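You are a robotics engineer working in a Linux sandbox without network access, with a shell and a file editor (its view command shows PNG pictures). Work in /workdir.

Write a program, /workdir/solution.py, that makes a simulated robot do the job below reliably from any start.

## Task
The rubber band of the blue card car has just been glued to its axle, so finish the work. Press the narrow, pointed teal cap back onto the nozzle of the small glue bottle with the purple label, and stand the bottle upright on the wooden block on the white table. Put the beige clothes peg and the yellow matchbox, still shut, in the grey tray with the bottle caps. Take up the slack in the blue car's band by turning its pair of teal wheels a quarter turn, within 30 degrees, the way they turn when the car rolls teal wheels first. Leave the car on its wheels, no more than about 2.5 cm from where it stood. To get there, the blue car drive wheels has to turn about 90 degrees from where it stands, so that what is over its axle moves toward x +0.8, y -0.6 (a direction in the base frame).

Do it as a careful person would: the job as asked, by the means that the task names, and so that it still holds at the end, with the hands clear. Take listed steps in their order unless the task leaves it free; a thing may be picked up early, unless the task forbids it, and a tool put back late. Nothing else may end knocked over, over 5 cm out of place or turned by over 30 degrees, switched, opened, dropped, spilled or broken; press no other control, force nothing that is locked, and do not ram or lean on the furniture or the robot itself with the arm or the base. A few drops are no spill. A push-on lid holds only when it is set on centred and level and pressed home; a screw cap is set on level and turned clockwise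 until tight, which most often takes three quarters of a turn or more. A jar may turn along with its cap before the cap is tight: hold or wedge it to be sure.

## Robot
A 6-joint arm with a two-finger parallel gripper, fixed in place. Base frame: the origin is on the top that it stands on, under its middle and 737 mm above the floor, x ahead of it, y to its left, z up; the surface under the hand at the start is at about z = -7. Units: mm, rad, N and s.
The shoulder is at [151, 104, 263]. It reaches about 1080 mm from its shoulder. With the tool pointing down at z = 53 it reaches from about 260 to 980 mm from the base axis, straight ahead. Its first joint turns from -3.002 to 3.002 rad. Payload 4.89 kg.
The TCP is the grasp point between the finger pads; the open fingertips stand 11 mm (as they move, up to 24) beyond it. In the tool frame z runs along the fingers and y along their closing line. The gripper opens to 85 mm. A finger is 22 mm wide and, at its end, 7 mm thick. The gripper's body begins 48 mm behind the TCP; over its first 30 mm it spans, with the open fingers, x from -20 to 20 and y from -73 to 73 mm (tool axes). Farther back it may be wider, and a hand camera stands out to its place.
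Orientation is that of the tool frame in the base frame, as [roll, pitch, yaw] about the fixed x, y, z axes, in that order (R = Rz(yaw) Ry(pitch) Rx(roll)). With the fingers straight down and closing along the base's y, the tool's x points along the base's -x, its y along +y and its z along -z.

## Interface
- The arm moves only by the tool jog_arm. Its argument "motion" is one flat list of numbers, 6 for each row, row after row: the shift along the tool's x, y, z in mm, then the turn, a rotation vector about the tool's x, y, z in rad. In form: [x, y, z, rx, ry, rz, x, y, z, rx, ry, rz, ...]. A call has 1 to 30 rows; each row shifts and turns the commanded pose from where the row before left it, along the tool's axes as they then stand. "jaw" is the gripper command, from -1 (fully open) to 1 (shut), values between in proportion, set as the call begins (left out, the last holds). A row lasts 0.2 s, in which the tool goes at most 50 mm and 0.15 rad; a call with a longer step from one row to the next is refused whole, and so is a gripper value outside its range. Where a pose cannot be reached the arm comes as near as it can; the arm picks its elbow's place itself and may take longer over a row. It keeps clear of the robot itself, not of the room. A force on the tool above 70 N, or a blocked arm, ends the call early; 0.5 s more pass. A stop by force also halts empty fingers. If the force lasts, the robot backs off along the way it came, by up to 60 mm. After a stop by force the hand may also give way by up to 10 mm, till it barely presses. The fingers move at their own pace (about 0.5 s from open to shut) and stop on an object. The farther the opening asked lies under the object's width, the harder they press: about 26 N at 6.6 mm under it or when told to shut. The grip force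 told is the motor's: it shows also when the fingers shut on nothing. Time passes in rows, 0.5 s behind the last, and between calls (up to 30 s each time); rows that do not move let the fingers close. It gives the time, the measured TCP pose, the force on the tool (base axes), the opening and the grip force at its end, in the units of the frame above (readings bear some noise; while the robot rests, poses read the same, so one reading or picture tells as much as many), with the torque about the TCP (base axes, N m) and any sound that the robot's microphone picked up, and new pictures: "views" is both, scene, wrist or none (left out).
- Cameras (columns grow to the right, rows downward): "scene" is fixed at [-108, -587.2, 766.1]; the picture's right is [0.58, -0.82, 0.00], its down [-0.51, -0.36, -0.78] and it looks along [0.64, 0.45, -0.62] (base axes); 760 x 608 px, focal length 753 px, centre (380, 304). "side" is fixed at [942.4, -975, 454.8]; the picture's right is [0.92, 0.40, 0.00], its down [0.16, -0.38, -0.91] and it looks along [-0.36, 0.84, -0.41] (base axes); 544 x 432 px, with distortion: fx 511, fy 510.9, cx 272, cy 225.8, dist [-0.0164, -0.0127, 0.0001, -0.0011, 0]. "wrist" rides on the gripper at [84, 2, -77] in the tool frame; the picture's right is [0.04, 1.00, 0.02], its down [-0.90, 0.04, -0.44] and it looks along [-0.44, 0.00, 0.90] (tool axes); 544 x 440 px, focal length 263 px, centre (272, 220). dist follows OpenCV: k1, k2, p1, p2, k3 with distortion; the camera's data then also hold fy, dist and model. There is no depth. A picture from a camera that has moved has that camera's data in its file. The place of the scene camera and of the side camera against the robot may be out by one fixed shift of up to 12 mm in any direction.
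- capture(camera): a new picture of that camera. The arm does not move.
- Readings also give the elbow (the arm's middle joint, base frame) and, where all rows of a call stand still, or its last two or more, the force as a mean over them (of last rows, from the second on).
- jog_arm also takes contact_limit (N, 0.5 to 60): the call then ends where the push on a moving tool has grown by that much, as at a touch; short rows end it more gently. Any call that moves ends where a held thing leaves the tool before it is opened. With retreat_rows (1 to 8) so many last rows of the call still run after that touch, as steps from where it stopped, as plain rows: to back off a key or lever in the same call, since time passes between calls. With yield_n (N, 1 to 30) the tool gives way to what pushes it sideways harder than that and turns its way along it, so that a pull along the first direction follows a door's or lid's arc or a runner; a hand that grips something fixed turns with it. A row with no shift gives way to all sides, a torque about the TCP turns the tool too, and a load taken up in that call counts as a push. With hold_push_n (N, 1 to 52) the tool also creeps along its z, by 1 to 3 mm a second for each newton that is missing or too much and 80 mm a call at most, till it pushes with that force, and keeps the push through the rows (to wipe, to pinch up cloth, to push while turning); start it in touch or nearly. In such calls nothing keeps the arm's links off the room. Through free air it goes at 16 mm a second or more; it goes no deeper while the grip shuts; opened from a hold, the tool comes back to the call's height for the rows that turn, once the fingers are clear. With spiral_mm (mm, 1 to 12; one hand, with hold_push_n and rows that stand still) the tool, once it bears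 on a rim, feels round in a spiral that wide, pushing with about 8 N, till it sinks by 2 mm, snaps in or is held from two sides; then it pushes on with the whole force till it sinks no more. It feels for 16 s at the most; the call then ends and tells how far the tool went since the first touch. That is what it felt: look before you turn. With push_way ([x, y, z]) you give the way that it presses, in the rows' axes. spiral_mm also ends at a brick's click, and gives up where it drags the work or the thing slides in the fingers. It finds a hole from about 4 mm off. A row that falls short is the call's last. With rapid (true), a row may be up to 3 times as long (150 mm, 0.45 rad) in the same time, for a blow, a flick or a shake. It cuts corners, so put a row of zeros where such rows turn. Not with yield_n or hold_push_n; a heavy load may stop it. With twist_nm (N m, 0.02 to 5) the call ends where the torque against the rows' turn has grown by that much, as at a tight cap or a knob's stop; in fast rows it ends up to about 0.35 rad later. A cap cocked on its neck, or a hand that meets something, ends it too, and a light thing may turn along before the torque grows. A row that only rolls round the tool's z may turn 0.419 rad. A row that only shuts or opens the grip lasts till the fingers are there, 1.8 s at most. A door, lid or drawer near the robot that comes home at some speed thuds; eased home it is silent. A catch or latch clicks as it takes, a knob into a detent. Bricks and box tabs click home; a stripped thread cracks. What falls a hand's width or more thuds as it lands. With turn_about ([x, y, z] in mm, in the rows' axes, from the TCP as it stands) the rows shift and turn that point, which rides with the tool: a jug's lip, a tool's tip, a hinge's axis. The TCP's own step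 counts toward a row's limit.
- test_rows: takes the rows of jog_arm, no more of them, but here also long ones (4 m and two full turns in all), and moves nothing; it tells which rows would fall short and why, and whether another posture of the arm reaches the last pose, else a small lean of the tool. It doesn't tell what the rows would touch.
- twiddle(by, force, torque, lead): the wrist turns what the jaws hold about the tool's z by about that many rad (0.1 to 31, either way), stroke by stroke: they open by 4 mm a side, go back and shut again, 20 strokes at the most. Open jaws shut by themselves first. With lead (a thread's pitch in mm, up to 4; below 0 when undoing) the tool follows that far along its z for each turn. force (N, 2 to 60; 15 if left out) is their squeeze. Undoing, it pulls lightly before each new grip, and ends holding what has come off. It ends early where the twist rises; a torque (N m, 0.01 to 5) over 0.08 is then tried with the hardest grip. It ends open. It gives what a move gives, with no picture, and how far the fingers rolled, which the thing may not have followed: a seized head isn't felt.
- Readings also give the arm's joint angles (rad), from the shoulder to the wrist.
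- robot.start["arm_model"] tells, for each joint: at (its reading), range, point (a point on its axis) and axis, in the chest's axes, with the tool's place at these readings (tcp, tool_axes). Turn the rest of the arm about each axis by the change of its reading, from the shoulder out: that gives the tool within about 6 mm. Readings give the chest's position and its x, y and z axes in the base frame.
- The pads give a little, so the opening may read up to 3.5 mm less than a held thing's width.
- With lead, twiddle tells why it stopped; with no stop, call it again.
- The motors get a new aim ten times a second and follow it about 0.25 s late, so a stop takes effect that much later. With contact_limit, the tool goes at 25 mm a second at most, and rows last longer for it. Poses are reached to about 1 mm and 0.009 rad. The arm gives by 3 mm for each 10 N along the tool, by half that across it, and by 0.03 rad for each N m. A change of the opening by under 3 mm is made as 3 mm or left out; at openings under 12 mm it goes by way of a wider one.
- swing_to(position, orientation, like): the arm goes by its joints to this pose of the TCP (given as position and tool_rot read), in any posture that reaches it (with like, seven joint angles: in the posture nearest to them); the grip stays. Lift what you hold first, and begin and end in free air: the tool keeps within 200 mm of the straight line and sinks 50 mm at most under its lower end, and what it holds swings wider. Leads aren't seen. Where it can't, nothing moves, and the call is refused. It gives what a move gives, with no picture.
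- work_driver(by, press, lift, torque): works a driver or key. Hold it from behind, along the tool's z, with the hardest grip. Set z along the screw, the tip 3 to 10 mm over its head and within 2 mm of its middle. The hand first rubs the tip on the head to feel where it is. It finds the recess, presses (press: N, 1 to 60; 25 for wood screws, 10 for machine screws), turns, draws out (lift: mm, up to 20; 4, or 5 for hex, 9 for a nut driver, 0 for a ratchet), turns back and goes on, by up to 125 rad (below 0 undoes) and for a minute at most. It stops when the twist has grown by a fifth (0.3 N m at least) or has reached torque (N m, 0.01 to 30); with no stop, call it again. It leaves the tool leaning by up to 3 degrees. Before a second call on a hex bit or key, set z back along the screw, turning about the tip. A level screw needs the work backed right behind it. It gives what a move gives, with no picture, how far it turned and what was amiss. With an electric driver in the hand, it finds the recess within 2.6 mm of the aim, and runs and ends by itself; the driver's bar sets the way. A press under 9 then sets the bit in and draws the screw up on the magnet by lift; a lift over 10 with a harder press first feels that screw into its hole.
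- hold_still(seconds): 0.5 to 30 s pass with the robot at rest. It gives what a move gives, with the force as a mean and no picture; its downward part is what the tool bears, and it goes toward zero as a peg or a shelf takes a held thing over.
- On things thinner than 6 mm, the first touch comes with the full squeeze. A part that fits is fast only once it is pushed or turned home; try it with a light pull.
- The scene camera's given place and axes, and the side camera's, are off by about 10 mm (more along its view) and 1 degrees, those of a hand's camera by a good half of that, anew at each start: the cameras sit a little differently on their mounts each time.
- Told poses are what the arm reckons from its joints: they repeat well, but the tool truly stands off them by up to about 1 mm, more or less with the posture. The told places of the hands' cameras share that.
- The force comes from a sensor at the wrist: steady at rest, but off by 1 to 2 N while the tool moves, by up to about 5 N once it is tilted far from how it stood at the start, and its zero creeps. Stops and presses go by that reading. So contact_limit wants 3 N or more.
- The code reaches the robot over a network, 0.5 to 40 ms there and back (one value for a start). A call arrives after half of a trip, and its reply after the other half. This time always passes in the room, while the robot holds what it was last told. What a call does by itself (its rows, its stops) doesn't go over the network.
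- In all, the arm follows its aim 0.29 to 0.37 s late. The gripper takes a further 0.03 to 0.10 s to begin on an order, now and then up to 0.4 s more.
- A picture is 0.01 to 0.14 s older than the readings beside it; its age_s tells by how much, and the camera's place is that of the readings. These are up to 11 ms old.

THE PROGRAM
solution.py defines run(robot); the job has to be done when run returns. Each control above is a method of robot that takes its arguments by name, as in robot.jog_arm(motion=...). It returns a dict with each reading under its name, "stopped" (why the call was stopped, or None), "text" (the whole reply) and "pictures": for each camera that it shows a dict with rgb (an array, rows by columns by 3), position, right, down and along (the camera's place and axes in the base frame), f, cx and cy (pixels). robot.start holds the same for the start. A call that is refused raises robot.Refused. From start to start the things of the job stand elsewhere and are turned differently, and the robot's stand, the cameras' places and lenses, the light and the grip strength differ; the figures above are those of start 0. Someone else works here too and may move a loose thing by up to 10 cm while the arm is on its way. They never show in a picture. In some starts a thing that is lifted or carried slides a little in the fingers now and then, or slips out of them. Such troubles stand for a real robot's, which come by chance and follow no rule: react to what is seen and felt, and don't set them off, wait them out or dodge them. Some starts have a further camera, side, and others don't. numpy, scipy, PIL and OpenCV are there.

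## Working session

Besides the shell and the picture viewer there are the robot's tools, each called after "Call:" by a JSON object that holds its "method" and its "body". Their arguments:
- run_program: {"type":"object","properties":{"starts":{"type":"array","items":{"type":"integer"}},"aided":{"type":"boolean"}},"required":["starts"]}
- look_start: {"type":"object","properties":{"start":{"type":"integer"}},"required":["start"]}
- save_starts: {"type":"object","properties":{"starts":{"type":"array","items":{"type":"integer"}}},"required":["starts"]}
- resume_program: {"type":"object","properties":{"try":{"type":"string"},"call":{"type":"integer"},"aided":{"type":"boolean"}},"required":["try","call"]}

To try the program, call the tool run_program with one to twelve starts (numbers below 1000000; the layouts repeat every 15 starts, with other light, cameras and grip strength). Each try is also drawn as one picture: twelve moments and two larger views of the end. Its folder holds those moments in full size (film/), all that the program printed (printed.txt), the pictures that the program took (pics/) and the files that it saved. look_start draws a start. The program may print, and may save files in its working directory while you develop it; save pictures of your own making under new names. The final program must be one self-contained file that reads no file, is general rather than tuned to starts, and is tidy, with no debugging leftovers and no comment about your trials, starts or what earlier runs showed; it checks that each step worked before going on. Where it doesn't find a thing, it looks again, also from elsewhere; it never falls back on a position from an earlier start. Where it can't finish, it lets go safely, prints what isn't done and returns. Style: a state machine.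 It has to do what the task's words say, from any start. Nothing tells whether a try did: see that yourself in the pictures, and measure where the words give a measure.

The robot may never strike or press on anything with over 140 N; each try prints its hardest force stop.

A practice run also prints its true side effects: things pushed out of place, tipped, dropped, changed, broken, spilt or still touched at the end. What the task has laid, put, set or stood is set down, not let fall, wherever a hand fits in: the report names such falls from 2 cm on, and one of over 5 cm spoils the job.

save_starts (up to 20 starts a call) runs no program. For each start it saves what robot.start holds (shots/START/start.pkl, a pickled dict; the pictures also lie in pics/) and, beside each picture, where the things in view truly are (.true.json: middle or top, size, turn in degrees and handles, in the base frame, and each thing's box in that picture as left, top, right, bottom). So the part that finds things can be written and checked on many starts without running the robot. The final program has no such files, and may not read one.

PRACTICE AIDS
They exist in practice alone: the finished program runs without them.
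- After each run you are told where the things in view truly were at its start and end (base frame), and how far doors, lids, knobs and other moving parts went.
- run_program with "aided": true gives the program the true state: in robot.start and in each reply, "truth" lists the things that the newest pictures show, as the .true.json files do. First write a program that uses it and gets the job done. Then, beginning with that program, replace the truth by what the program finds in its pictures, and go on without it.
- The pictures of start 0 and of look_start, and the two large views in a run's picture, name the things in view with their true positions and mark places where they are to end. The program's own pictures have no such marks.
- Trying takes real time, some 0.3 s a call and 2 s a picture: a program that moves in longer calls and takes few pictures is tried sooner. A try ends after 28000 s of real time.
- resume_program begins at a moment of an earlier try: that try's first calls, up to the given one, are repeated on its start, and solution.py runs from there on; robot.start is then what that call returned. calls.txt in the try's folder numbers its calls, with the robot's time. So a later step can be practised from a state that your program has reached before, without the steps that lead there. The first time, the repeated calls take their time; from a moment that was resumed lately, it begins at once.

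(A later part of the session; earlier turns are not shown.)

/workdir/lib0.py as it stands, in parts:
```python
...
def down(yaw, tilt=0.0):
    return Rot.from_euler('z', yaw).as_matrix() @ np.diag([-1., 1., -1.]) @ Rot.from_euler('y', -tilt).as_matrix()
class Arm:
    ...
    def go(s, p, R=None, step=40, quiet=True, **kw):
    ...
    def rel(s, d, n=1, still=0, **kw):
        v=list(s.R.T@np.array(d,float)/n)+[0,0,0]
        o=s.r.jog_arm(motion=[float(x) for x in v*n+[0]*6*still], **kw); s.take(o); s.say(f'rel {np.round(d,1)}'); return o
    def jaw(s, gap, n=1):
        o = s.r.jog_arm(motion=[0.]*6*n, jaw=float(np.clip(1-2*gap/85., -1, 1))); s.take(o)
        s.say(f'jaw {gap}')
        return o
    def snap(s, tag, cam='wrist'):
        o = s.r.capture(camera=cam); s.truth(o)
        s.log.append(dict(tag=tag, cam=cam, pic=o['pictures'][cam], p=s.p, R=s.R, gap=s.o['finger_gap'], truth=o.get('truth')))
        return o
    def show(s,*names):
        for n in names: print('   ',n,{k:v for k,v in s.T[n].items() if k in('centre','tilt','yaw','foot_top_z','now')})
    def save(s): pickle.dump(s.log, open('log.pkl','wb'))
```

View /workdir/v/m.png

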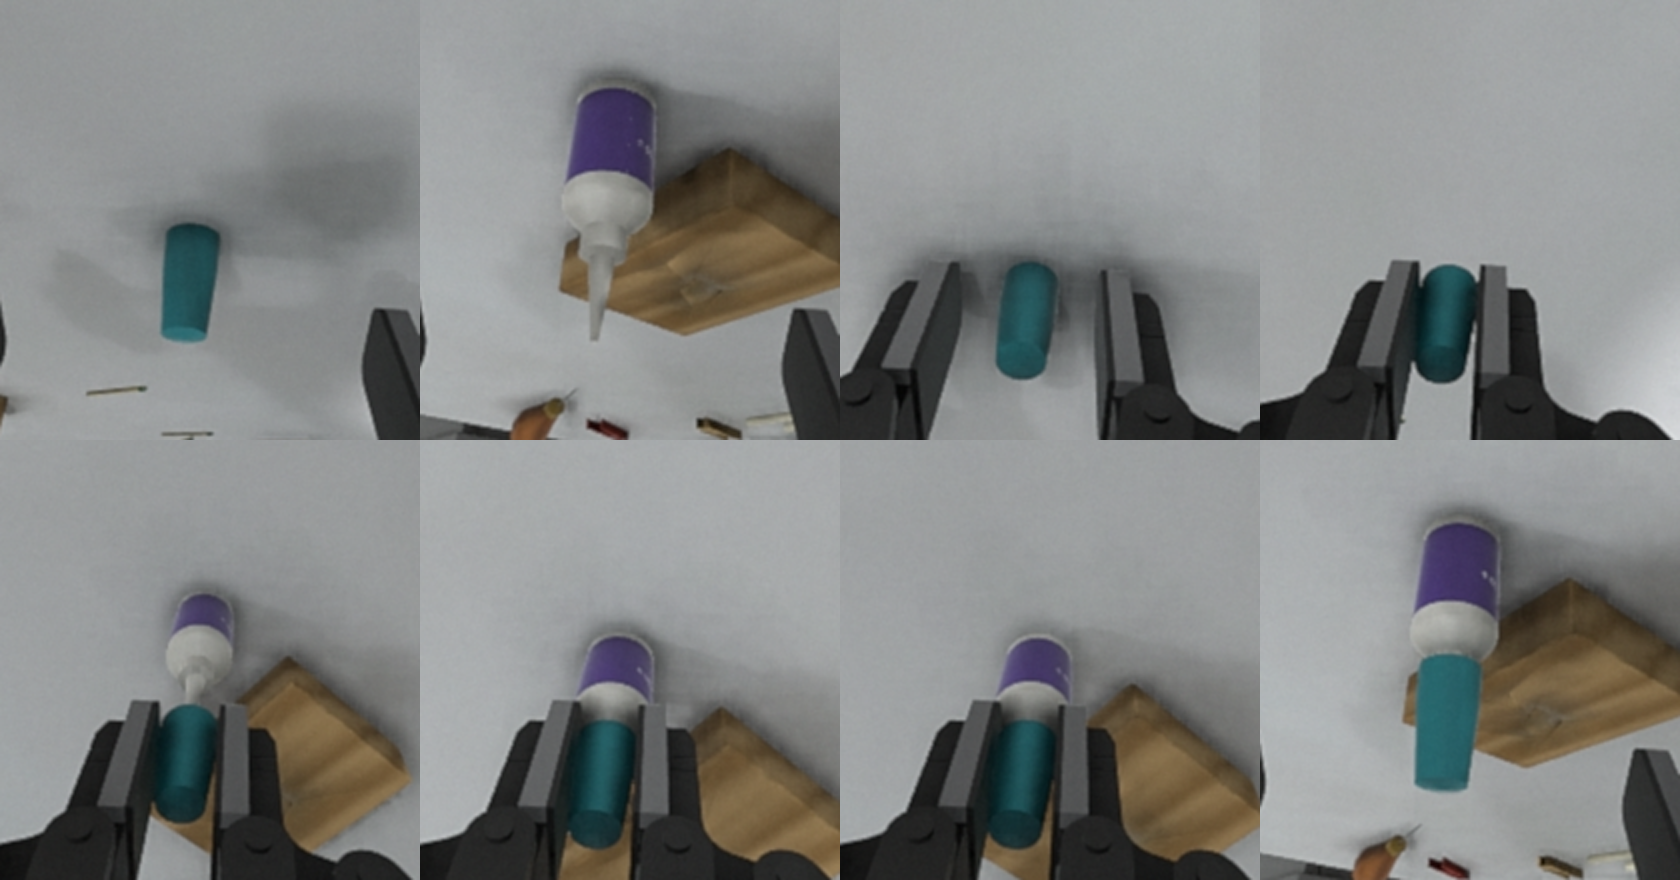

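View /workdir/v/m2.png

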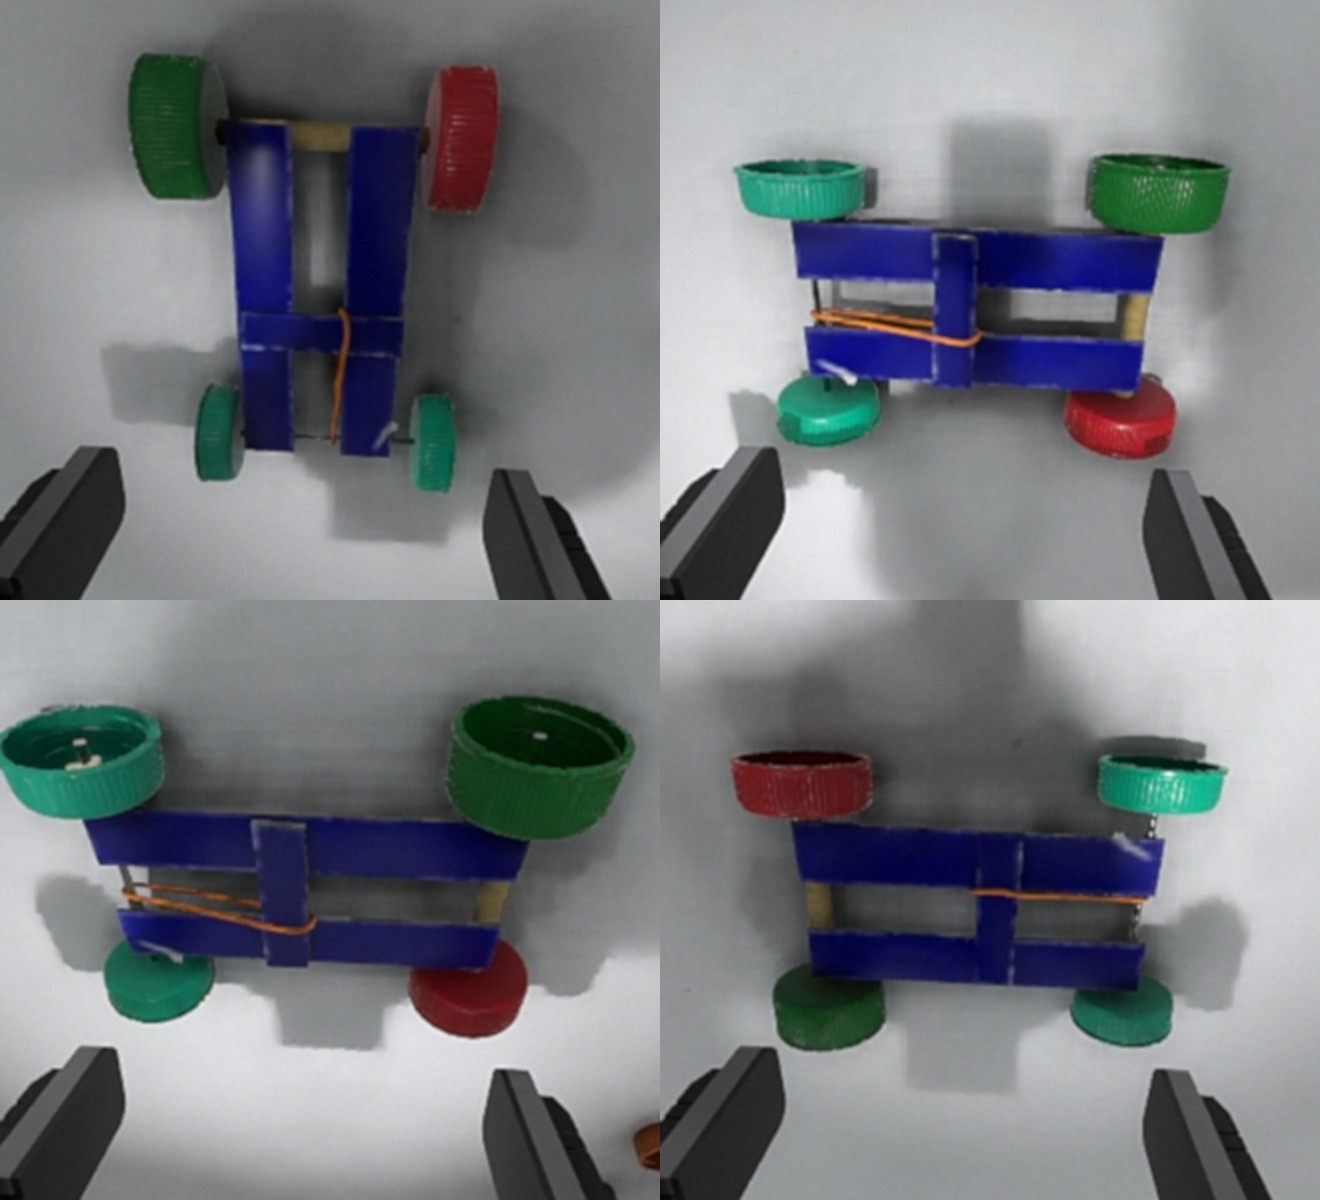

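```bash
cd /workdir; cat lib0.py > solution.py; cat >> solution.py <<'E'
def run(robot):
    a = Arm(robot)
    C,B='instant glue cap','instant glue bottle'
    c=np.array(a.T[C]['centre']); b=np.array(a.T[B]['centre']); z0=a.T[C]['foot_top_z'][0]
    a.go([c[0],c[1],130],down(0),jaw=0.2)
    a.go([c[0],c[1],z0+24+4],down(0)); a.go([c[0],c[1],z0+24+4],down(0))
    a.jaw(10)
    a.go([c[0],c[1],110],down(0))
    a.go([b[0],b[1],110],down(0)); a.go([b[0],b[1],z0+65+28+4],down(0))
    a.go([b[0],b[1],66],down(0),step=5)
    for k in range(8):
        o=a.rel([0,0,-.6],still=2)
        if o['ft_force'][2]>1.2: break
    print(o.keys())
    a.rel([0,0,8],n=2); a.snap('pull'); a.show(C,B)
    a.rel([0,0,-7.5],n=4)
    a.jaw(30); a.rel([0,0,35],n=3); a.snap('free'); a.show(C,B)
    a.jaw(0); a.rel([0,0,-8],n=3)
    for k in range(24):
        o=a.rel([0,0,-(.7 if k<14 else 2)],still=2)
        if o['ft_force'][2]>40: break
    for k in range(24):
        o=a.rel([0,0,3],still=2)
        if o['ft_force'][2]<1: break
    a.rel([0,0,20],n=3); a.jaw(85); a.snap('pressed'); a.show(C,B)
    a.go([b[0],b[1],130],down(0))
    n='rubber band car'; W='blue car drive wheels'; c=np.array(a.T[n]['centre']); y=np.radians(a.T[n]['yaw']); u=np.array([np.cos(y),np.sin(y),0])
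    a.go([c[0],c[1],130],down(y),jaw=-0.3)
    a.go([c[0],c[1],z0+22+8],down(y),step=20); a.snap('car'); a.jaw(30); a.snap('car'); a.show(n,W)
    a.rel([0,0,6],n=2); a.rel(-22*u,n=5); a.snap('car'); a.show(n,W)
    a.rel([0,0,-5],n=3,still=2); a.rel([0,0,-1],still=2); a.rel([0,0,-1],still=2); a.snap('car'); a.show(n,W)
    for k in range(2):
        a.rel(11*u,n=5,still=2); a.snap('car'); a.show(n,W)
    a.jaw(55); a.rel([0,0,40],n=3); a.snap('car'); a.show(n,W)
    robot.hold_still(seconds=10); a.snap('car'); a.show(n,W)
    a.save()
E
```

```text
(no output)
```

Call:
{"method": "run_program", "body": {"starts": [0], "aided": true}}

```text
start 0: the program ran to its end; ended at 96 s after 73 calls; force stops 0; side effects: none; picture: runs/004_start0/film.png
truly, at the start (base frame, mm): instant glue bottle middle [530.0, -457.0, 26.0], turned 66.0 degrees; wooden block top top [600.0, -426.0, 15.0], turned -34.0 degrees; beige clothes peg middle [948.0, -374.0, -2.0], turned -146.0 degrees; cap tray middle [427.0, 400.0, 3.0], turned 137.0 degrees; matchbox middle [696.0, -196.0, 1.0], turned -161.0 degrees; blue car drive wheels middle [524.0, -103.0, 7.0], turned to -0.0 degrees (shut 0.0, open 360.0); matchstick middle [553.0, -302.0, -6.0], turned -59.0 degrees; matchstick middle [663.0, -267.0, -6.0], turned -66.0 degrees; matchstick middle [695.0, -274.0, -6.0], turned -25.0 degrees; matchbox tray middle [696.0, -196.0, -2.0], slid to 0.0 (shut 0.0, open 42.0); wooden block middle [600.0, -426.0, 4.0], turned -40.0 degrees; instant glue cap middle [386.0, -262.0, 7.0], turned -79.0 degrees; rubber band middle [511.0, -88.0, 10.0]; rubber band car middle [492.0, -79.0, 10.0], turned -40.0 degrees; blue car front wheels middle [460.0, -56.0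, 8.0], turned to -0.0 degrees (shut 0.0, open 360.0); rubber band middle [752.0, -91.0, -6.0]
truly, at the end (base frame, mm): instant glue bottle middle [533.0, -459.0, 26.0], turned 64.0 degrees; wooden block top top [600.0, -426.0, 15.0], turned -34.0 degrees; beige clothes peg middle [948.0, -374.0, -2.0], turned -146.0 degrees; cap tray middle [427.0, 400.0, 3.0], turned 137.0 degrees; matchbox middle [696.0, -196.0, 1.0], turned -161.0 degrees; blue car drive wheels middle [524.0, -103.0, 7.0], turned to 91.7 degrees (shut 0.0, open 360.0); rubber band car middle [492.0, -79.0, 10.0], turned -40.0 degrees; rubber band middle [511.0, -88.0, 10.0]; blue car front wheels middle [461.0, -55.0, 8.0], turned to 86.2 degrees (shut 0.0, open 360.0); pierced orange bottle cap middle [467.0, 122.0, -1.0], turned -87.0 degrees; wheel and axle middle [390.0, 127.0, 25.0], turned -40.0 degrees; matchstick middle [553.0, -302.0, -6.0], turned -59.0 degrees; matchbox tray middle [696.0, -196.0, -2.0], slid to 0.0 (shut 0.0, open 42.0); pierced green bottle cap middle [519.0, 167.0, -1.0], turned -56.0 degrees; matchstick middle [663.0, -267.0, -6.0], turned -66.0 degrees; rubber band middle [752.0, -91.0, -6.0]
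truly, parts that move: blue car drive wheels turns from 0 (shut) to 360 (open) degrees: -0 at the start, -0 to 91.8 on the way, 91.7 at the end; matchbox tray slides from 0 (shut) to 42 (open) mm: 0 at the start, 0 to 0 on the way, 0 at the end; blue car front wheels turns from 0 (shut) to 360 (open) degrees: -0 at the start, -0 to 86.3 on the way, 86.2 at the end
[-0.3, -0.1, -0.3] gap 0.0 21.0
jaw 85 [529.6, -457.7, 108.6] F [-0.2, -0.1, -0.4] gap 85.3 0.0 mean force: [-0.29, 0.02, -0.3]
    instant glue cap {'centre': [533.0, -459.0, 48.0], 'yaw': -76.0, 'tilt': 0, 'foot_top_z': [34.0, 62.0]}
    instant glue bottle {'centre': [533.0, -459.0, 26.0], 'yaw': 64.0, 'tilt': 0, 'foot_top_z': [-7.0, 59.0]}
jaw 30 [492.6, -79.0, 23.2] F [0.2, 0.0, 0.9] gap 40.8 23.7 mean force: [-0.19, -0.17, 0.6]
    rubber band car {'centre': [492.0, -79.0, 10.0], 'yaw': -40.0, 'tilt': 0, 'foot_top_z': [5.0, 14.0]}
    blue car drive wheels {'centre': [524.0, -103.0, 7.0], 'now': 1.3}
rel [0 0 6] [492.1, -78.9, 28.8] F [-0.3, -0.1, -0.5] gap 40.8 23.8
rel [-16.9  14.1  -0. ] [475.7, -65.0, 28.9] F [0.5, -0.6, -0.3] gap 40.8 23.3
    rubber band car {'centre': [475.0, -65.0, 15.0], 'yaw': -40.0, 'tilt': 0, 'foot_top_z': [11.0, 20.0]}
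    blue car drive wheels {'centre': [507.0, -89.0, 13.0], 'now': 1.1}
rel [ 0  0 -5] [475.7, -65.3, 24.0] F [-0.4, -0.2, 0.4] gap 40.8 24.0 mean force: [-0.31, -0.45, 0.3]
rel [ 0  0 -1] [475.6, -65.1, 23.2] F [-0.1, -0.3, 0.5] gap 40.8 23.8 mean force: [-0.27, -0.49, 0.42]
rel [ 0  0 -1] [475.7, -65.2, 23.2] F [-0.2, -0.6, 2.8] gap 40.8 24.0 mean force: [-0.4, -0.6, 2.75]
    rubber band car {'centre': [475.0, -65.0, 9.0], 'yaw': -40.0, 'tilt': 0, 'foot_top_z': [5.0, 14.0]}
    blue car drive wheels {'centre': [507.0, -90.0, 7.0], 'now': 2.1}
rel [ 8.4 -7.1  0. ] [484.0, -71.9, 23.2] F [0.0, -0.1, 3.3] gap 40.8 23.4 mean force: [-0.04, 0.05, 3.17]
    rubber band car {'centre': [483.0, -72.0, 9.0], 'yaw': -40.0, 'tilt': 0, 'foot_top_z': [5.0, 14.0]}
    blue car drive wheels {'centre': [515.0, -96.0, 7.0], 'now': 45.3}
rel [ 8.4 -7.1  0. ] [492.5, -79.1, 23.2] F [-0.6, 0.1, 3.1] gap 40.8 23.8 mean force: [-0.54, -0.04, 3.02]
    rubber band car {'centre': [492.0, -79.0, 9.0], 'yaw': -40.0, 'tilt': 0, 'foot_top_z': [5.0, 14.0]}
    blue car drive wheels {'centre': [524.0, -103.0, 7.0], 'now': 91.8}
jaw 55 [492.6, -79.1, 22.0] F [-0.3, -0.1, 0.2] gap 55.8 0.1 mean force: [-0.21, 0.08, 0.51]
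rel [ 0  0 40] [492.5, -79.1, 62.1] F [-0.1, 0.0, -0.5] gap 55.8 0.1
    rubber band car {'centre': [492.0, -79.0, 10.0], 'yaw': -40.0, 'tilt': 0, 'foot_top_z': [5.0, 14.0]}
    blue car drive wheels {'centre': [524.0, -103.0, 7.0], 'now': 91.7}
    rubber band car {'centre': [492.0, -79.0, 10.0], 'yaw': -40.0, 'tilt': 0, 'foot_top_z': [5.0, 14.0]}
    blue car drive wheels {'centre': [524.0, -103.0, 7.0], 'now': 91.7}
```

```bash
cd /workdir; head -46 runs/004_start0/printed.txt | sed 's/F \[[^]]*\]//'
```

```text
jaw 10 [386.2, -262.1, 20.2]  gap 15.6 17.7 mean force: [-0.23, 0.03, 0.7]
rel [ 0.   0.  -0.6] [529.8, -457.8, 66.4]  gap 15.6 17.3 mean force: [-0.79, -0.15, 3.15]
dict_keys(['stopped', 'text', 't', 'position', 'tool_rot', 'ft_force', 'mean force', 'moment', 'finger_gap', 'grasp_force', 'joint angles', 'elbow', "joints allow a turn about the tool's z of", 'chest position', 'chest axes', 'truth', 'pictures'])
rel [0 0 8] [529.6, -457.4, 73.3]  gap 15.6 17.3
    instant glue cap {'centre': [530.0, -457.0, 60.0], 'yaw': -79.0, 'tilt': 0, 'foot_top_z': [46.0, 74.0]}
    instant glue bottle {'centre': [530.0, -457.0, 26.0], 'yaw': 66.0, 'tilt': 0, 'foot_top_z': [-7.0, 59.0]}
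rel [ 0.   0.  -7.5] [529.6, -457.6, 66.4]  gap 15.6 18.1
jaw 30 [529.7, -457.5, 65.1]  gap 29.6 0.1 mean force: [-0.37, -0.07, 0.63]
rel [ 0  0 35] [529.7, -457.5, 100.8]  gap 29.6 0.1
    instant glue cap {'centre': [530.0, -457.0, 51.0], 'yaw': -76.0, 'tilt': 4, 'foot_top_z': [36.0, 65.0]}
    instant glue bottle {'centre': [530.0, -458.0, 26.0], 'yaw': 65.0, 'tilt': 0, 'foot_top_z': [-7.0, 59.0]}
jaw 0 [529.7, -457.5, 100.9]  gap 0.0 21.0 mean force: [0.21, 0.09, -0.45]
rel [ 0  0 -8] [529.6, -457.5, 92.9]  gap 0.0 20.7
rel [ 0.   0.  -0.7] [529.7, -457.5, 91.6]  gap 0.0 20.6 mean force: [-0.31, 0.09, 0.51]
rel [ 0.   0.  -0.7] [529.7, -457.6, 91.7]  gap 0.0 21.0 mean force: [-0.35, 0.06, 0.5]
rel [ 0.   0.  -0.7] [529.7, -457.5, 90.5]  gap 0.0 20.9 mean force: [-0.11, 0.17, 0.87]
rel [ 0.   0.  -0.7] [529.9, -457.6, 89.6]  gap 0.0 21.2 mean force: [-0.07, 0.02, 0.72]
rel [ 0.   0.  -0.7] [529.9, -457.6, 89.6]  gap 0.0 20.9 mean force: [-0.04, 0.04, 0.69]
rel [ 0.   0.  -0.7] [529.8, -457.5, 88.7]  gap 0.0 21.1 mean force: [-0.33, -0.47, 0.72]
rel [ 0.   0.  -0.7] [529.7, -457.5, 88.2]  gap 0.0 16.5 mean force: [-0.54, -0.56, 1.86]
rel [ 0.   0.  -0.7] [529.6, -457.5, 87.9]  gap 0.0 16.0 mean force: [-0.66, -0.61, 2.52]
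rel [ 0.   0.  -0.7] [529.6, -457.5, 87.7]  gap 0.0 15.9 mean force: [-0.71, -0.58, 2.82]
rel [ 0.   0.  -0.7] [529.5, -457.8, 87.4]  gap 0.0 16.0 mean force: [-1.16, -0.56, 5.06]
rel [ 0.   0.  -0.7] [529.5, -457.8, 87.3]  gap 0.0 15.8 mean force: [-1.13, -0.51, 5.14]
rel [ 0.   0.  -0.7] [529.5, -458.2, 87.2]  gap 0.0 16.2 mean force: [-1.31, -0.03, 7.35]
rel [ 0.   0.  -0.7] [529.6, -458.2, 87.2]  gap 0.0 16.6 mean force: [-1.28, 0.03, 7.36]
rel [ 0.   0.  -0.7] [530.3, -458.2, 87.3]  gap 0.0 15.6 mean force: [-2.15, 0.06, 9.64]
rel [ 0  0 -2] [529.9, -458.2, 87.0]  gap 0.0 16.1 mean force: [-1.93, 0.31, 13.38]
rel [ 0  0 -2] [530.0, -458.7, 86.8]  gap 0.0 15.6 mean force: [-1.92, 0.56, 17.45]
rel [ 0  0 -2] [530.2, -459.1, 85.6]  gap 0.0 16.3 mean force: [-2.44, 1.77, 20.91] heard: snap
rel [ 0  0 -2] [530.5, -459.6, 85.6]  gap 0.0 16.3 mean force: [-2.77, 2.42, 24.66]
rel [ 0  0 -2] [530.5, -459.5, 85.4]  gap 0.0 15.7 mean force: [-3.02, 2.78, 28.88]
rel [ 0  0 -2] [530.8, -459.8, 85.5]  gap 0.0 15.8 mean force: [-3.2, 3.09, 32.92]
rel [ 0  0 -2] [530.9, -459.8, 85.4]  gap 0.0 15.9 mean force: [-2.32, 2.06, 35.3]
rel [ 0  0 -2] [531.1, -460.1, 85.4]  gap 0.0 16.8 mean force: [-2.63, 2.41, 39.55]
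rel [ 0  0 -2] [531.6, -460.7, 85.5]  gap 0.0 16.3 mean force: [-3.35, 3.29, 43.96]
rel [0 0 3] [531.6, -460.5, 85.5]  gap 0.0 16.4 mean force: [-1.47, 1.2, 39.48]
rel [0 0 3] [531.7, -460.7, 85.6]  gap 0.0 15.9 mean force: [-1.53, 1.06, 33.18]
rel [0 0 3] [531.6, -460.4, 85.6]  gap 0.0 16.0 mean force: [0.21, -1.22, 26.26]
rel [0 0 3] [531.5, -460.2, 85.7]  gap 0.0 16.3 mean force: [0.58, -1.68, 20.01]
rel [0 0 3] [530.8, -459.4, 85.9]  gap 0.0 16.3 mean force: [0.96, -2.07, 13.91]
rel [0 0 3] [530.6, -458.6, 86.2]  gap 0.0 16.0 mean force: [0.43, -1.57, 7.64]
rel [0 0 3] [529.9, -457.7, 86.6]  gap 0.0 21.0 mean force: [0.16, -0.67, 1.75]
rel [0 0 3] [529.9, -457.5, 88.9]  gap 0.0 20.7 mean force: [0.01, -0.56, 0.49]
rel [ 0  0 20] [529.6, -457.7, 108.7]  gap 0.0 21.0
jaw 85 [529.6, -457.7, 108.6]  gap 85.3 0.0 mean force: [-0.29, 0.02, -0.3]
```

```bash
cd /workdir; mkdir -p src
cat > src/a_arm.py <<'E'
"""Finish the rubber band car: cap the glue bottle, tidy up and wind the drive wheels.

Units are mm, rad and N, in the robot's base frame.
"""
from dataclasses import dataclass, replace
from functools import cached_property

import cv2
import numpy as np
from scipy import ndimage, sparse
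from scipy.optimize import least_squares
from scipy.sparse.csgraph import dijkstra
from scipy.spatial.transform import Rotation

UP = np.array([0.0, 0.0, 1.0])
FULL_GAP = 85.0
FINGER_WIDTH = 22.0
FINGER_THICKNESS = 7.0


class Setback(Exception):
    """A step did not work out and has to be tried afresh."""


# ---------------------------------------------------------------- geometry

def wrap(angle, period=2 * np.pi):
    return (angle + period / 2) % period - period / 2


def heading(yaw):
    return np.array([np.cos(yaw), np.sin(yaw), 0.0])


def bearing(vector):
    return float(np.arctan2(vector[1], vector[0]))


def at(place, z):
    return np.array([place[0], place[1], z], float)


def apart(a, b):
    """Horizontal distance between two places."""
    return float(np.hypot(a[0] - b[0], a[1] - b[1]))


def turned(yaw, pitch=0.0):
    """Rotation that raises the x axis by pitch and then turns it to yaw."""
    cy, sy, cp, sp = np.cos(yaw), np.sin(yaw), np.cos(pitch), np.sin(pitch)
    return np.array([[cy * cp, -sy, -cy * sp], [sy * cp, cy, -sy * sp], [sp, 0.0, cp]])


def tip_length(gap):
    """How far the fingertips stand beyond the TCP at this opening."""
    return float(np.interp(gap, [0, 20, 40, 55, 70, 85], [24.3, 24.0, 22.3, 19.8, 16.2, 11.0]))


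@dataclass(frozen=True)
class Pose:
    """A tool pose with a level closing line.

    The hand camera looks towards yaw, and a positive pitch points the fingers that way too.
    """
    point: np.ndarray
    yaw: float
    pitch: float = 0.0

    @property
    def axes(self):
        return turned(self.yaw, self.pitch) * [-1.0, 1.0, -1.0]

    def shifted(self, shift):
        return replace(self, point=self.point + shift)

    def at_height(self, z):
        return replace(self, point=at(self.point, z))

    @staticmethod
    def of_tips(place, lowest, gap, yaw, pitch=0.0):
        """The pose with the fingertips over place and their lowest corner at that height."""
        tips = at(place, lowest + FINGER_WIDTH / 2 * abs(np.sin(pitch)))
        return Pose(tips + turned(yaw, pitch)[:, 2] * tip_length(gap), yaw, pitch)


# ---------------------------------------------------------------- the arm

class Arm:
    """Absolute moves, reach and readings on top of the robot's relative jogs."""

    def __init__(self, robot):
        self.robot = robot
        self.reading = robot.start
        self.sounds = []
        model, chest = robot.start["arm_model"], np.array(robot.start["chest position"])
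        joints = np.array(model["point"]) + chest
        across = np.array(model["axis"][1])

        def link(a, b):
            return np.linalg.norm(np.cross(joints[b] - joints[a], across))

        self.pivot = joints[0]
        self.stretch = link(1, 3) + link(3, 4)
        self.wrist_link = link(4, 6) if False else apart(joints[5], joints[6])
        self.side_offset = (joints[5] - joints[0]) @ across
        self.hand_length = (np.array(model["tcp"]) + chest - joints[5]) @ model["axis"][6]
        self.roll_range = model["range"][6][1]

    @property
    def point(self):
        return np.array(self.reading["position"], float)

    @property
    def axes(self):
        return Rotation.from_euler("xyz", self.reading["tool_rot"]).as_matrix()

    @property
    def pose(self):
        axes = self.axes
        yaw = bearing(axes[:, 1]) - np.pi / 2
        return Pose(self.point, yaw, float(np.arctan2(axes[:, 2] @ heading(yaw), -axes[2, 2])))

    @property
    def gap(self):
        return self.reading["finger_gap"]

    @property
    def force(self):
        return np.array(self.reading.get("mean force", self.reading["ft_force"]), float)

    def outward(self, place):
        """The yaw of the arm's plane when its wrist is over place."""
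        radius = max(apart(place, self.pivot), 2 * abs(self.side_offset))
        return bearing(place[:2] - self.pivot[:2]) - np.arcsin(self.side_offset / radius)

    def reaches(self, pose, spare=5.0):
        x, y, z = pose.axes.T
        wrist = pose.point - self.hand_length * z
        plane = self.outward(wrist)
        link = np.cross(z, heading(plane + np.pi / 2))
        link /= np.linalg.norm(link)
        span = wrist - self.wrist_link * link - self.pivot
        ahead = span @ heading(plane)
        roll = np.arctan2(y @ link, -x @ link)
        return (ahead > 130 and np.hypot(ahead, span[2]) < self.stretch - spare
                and abs(roll) < self.roll_range - 0.12)

    def within_reach(self, pose):
        """The nearest pose on the line through the base that the arm reaches with ease."""
        way = heading(bearing(pose.point - self.pivot))
        for shift in sorted(range(-500, 300, 10), key=abs):
            if self.reaches(pose.shifted(way * shift), spare=8.0):
                return pose.shifted(way * shift)
        raise Setback("a pose is out of reach")

    def jog(self, rows, **options):
        """Run rows, in as many calls as it takes. Tells whether they were stopped."""
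        for first in range(0, len(rows), 30):
            motion = [float(value) for row in rows[first:first + 30] for value in row]
            self.reading = self.robot.jog_arm(motion=motion, **options)
            self.sounds += [line for line in self.reading["text"].splitlines() if line.startswith("heard")]
            if self.reading["stopped"]:
                return True
        return False

    def rows_through(self, poses, step):
        """Rows along straight lines, with the wrist turning the way that its range allows."""
        rows, point, axes, start = [], self.point, self.axes, self.pose
        for goal in poses:
            planes = [self.outward(pose.point - self.hand_length * pose.axes[:, 2]) for pose in (start, goal)]
            turn = wrap(goal.yaw - planes[1]) - wrap(start.yaw - planes[0]) + wrap(planes[1] - planes[0])
            shift, nod = goal.point - start.point, goal.pitch - start.pitch
            count = int(max(np.linalg.norm(shift) / step, np.hypot(turn, nod) / 0.13)) + 1
            for part in np.arange(1, count + 1) / count:
                pose = Pose(start.point + part * shift, start.yaw + part * turn, start.pitch + part * nod)
                spin = Rotation.from_matrix(axes.T @ pose.axes).as_rotvec()
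                spin *= min(1.0, 0.149 / max(np.linalg.norm(spin), 1e-9))
                rows.append([*(axes.T @ (pose.point - point)), *spin])
                point, axes = pose.point, axes @ Rotation.from_rotvec(spin).as_matrix()
            start = goal
        return rows

    def move(self, *poses, step=45.0, gap=None, within=2.0):
        """Go through free air by way of the poses and end that near the last one."""
        options = {} if gap is None else {"jaw": self.jaw(gap)}
        for _ in range(4):
            if self.jog(self.rows_through(poses, step) + [[0.0] * 6], **options):
                raise Setback("a move was stopped: " + str(self.reading["stopped"]))
            poses = poses[-1:]
            miss = np.linalg.norm(poses[0].point - self.point)
            if miss <= within:
                return
        if miss > within + 3.0:
            raise Setback("the arm did not get where it was sent")

    def feel_to(self, pose, limit=4.0, step=5.0):
        """Go towards pose until something is touched. Tells whether it was."""
        return self.jog(self.rows_through([pose], step), contact_limit=limit)

    def nudge(self, shift):
        """Shift the commanded pose a little and take a steady force reading."""
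        return self.jog([[*(self.axes.T @ shift), 0.0, 0.0, 0.0]] + [[0.0] * 6] * 3)

    @staticmethod
    def jaw(gap):
        return float(np.clip(1 - 2 * gap / FULL_GAP, -1, 1))

    def set_gap(self, gap):
        self.jog([[0.0] * 6] * 2, jaw=self.jaw(gap))
E
sed -i 's/link(4, 6) if False else //' src/a_arm.py
cat > src/x_collect.py <<'E'
import pickle
def run(robot):
    arm=Arm(robot); log=[]; T={}
    def upd(o):
        for t in o.get('truth') or []: T[t['name']]=t
    upd(robot.start)
    for c,p in robot.start['pictures'].items(): log.append(dict(tag='start',cam=c,pic=p,p=arm.point,R=arm.axes,gap=arm.gap,truth=robot.start['truth']))
    def snap(tag):
        o=robot.capture(camera='wrist'); upd(o)
        log.append(dict(tag=tag,cam='wrist',pic=o['pictures']['wrist'],p=arm.point,R=arm.axes,gap=arm.gap,truth=o.get('truth')))
    def cam(place,z,yaw,pitch):
        P=Pose(at(place,z),yaw,pitch); return arm.within_reach(P.shifted(-P.axes@[81,0,-76]))
    def where(*names):
        for n in names:
            if n in T: return np.array(T[n].get('centre',T[n].get('top')))
    try:
        hub=where('rubber band car','blue car drive wheels'); out=arm.outward(hub)
        for dy,z,pitch,back in [(-1.7,400,-.15,0),(0,400,-.1,0),(1.7,400,-.15,0),(2.7,300,-.45,0),(1.2,230,-.1,100),(0,200,.15,130),(-1.2,260,-.6,0),(-2.7,230,0,110)]:
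            arm.move(cam(hub-back*heading(out+dy),z,out+dy,pitch)); snap('cal')
        for n in [('instant glue cap',),('instant glue bottle',),('wooden block','wooden block top'),('beige clothes peg',),('matchbox',),('rubber band car',),('cap tray',)]:
            c=where(*n)
            if c is None: print('no',n); continue
            o=arm.outward(c)
            if n[0]=='cap tray':
                arm.move(cam(c-170*heading(o),330,o,-.3)); snap(n[0]+' high')
                arm.move(cam(c-110*heading(o),200,o,0)); snap(n[0]+' low')
                continue
            arm.move(cam(c-40*heading(o),290,o,-.2)); snap(n[0]+' high'); hi=arm.pose
            c=where(*n)
            if n[0].startswith('instant'):
                z=75 if 'cap' in n[0] else 115
                for dy in(-1.57,1.57):
                    arm.move(Pose(at(c,z),o+dy)); snap(n[0]+' low')
            else:
                arm.move(cam(c-70*heading(o),205,o,0)); snap(n[0]+' low')
            arm.move(hi)
    except Setback as e: print(e)
    pickle.dump(log,open('log.pkl','wb'))
E
cat src/a_arm.py src/x_collect.py > solution.py
```

```text
(no output)
```

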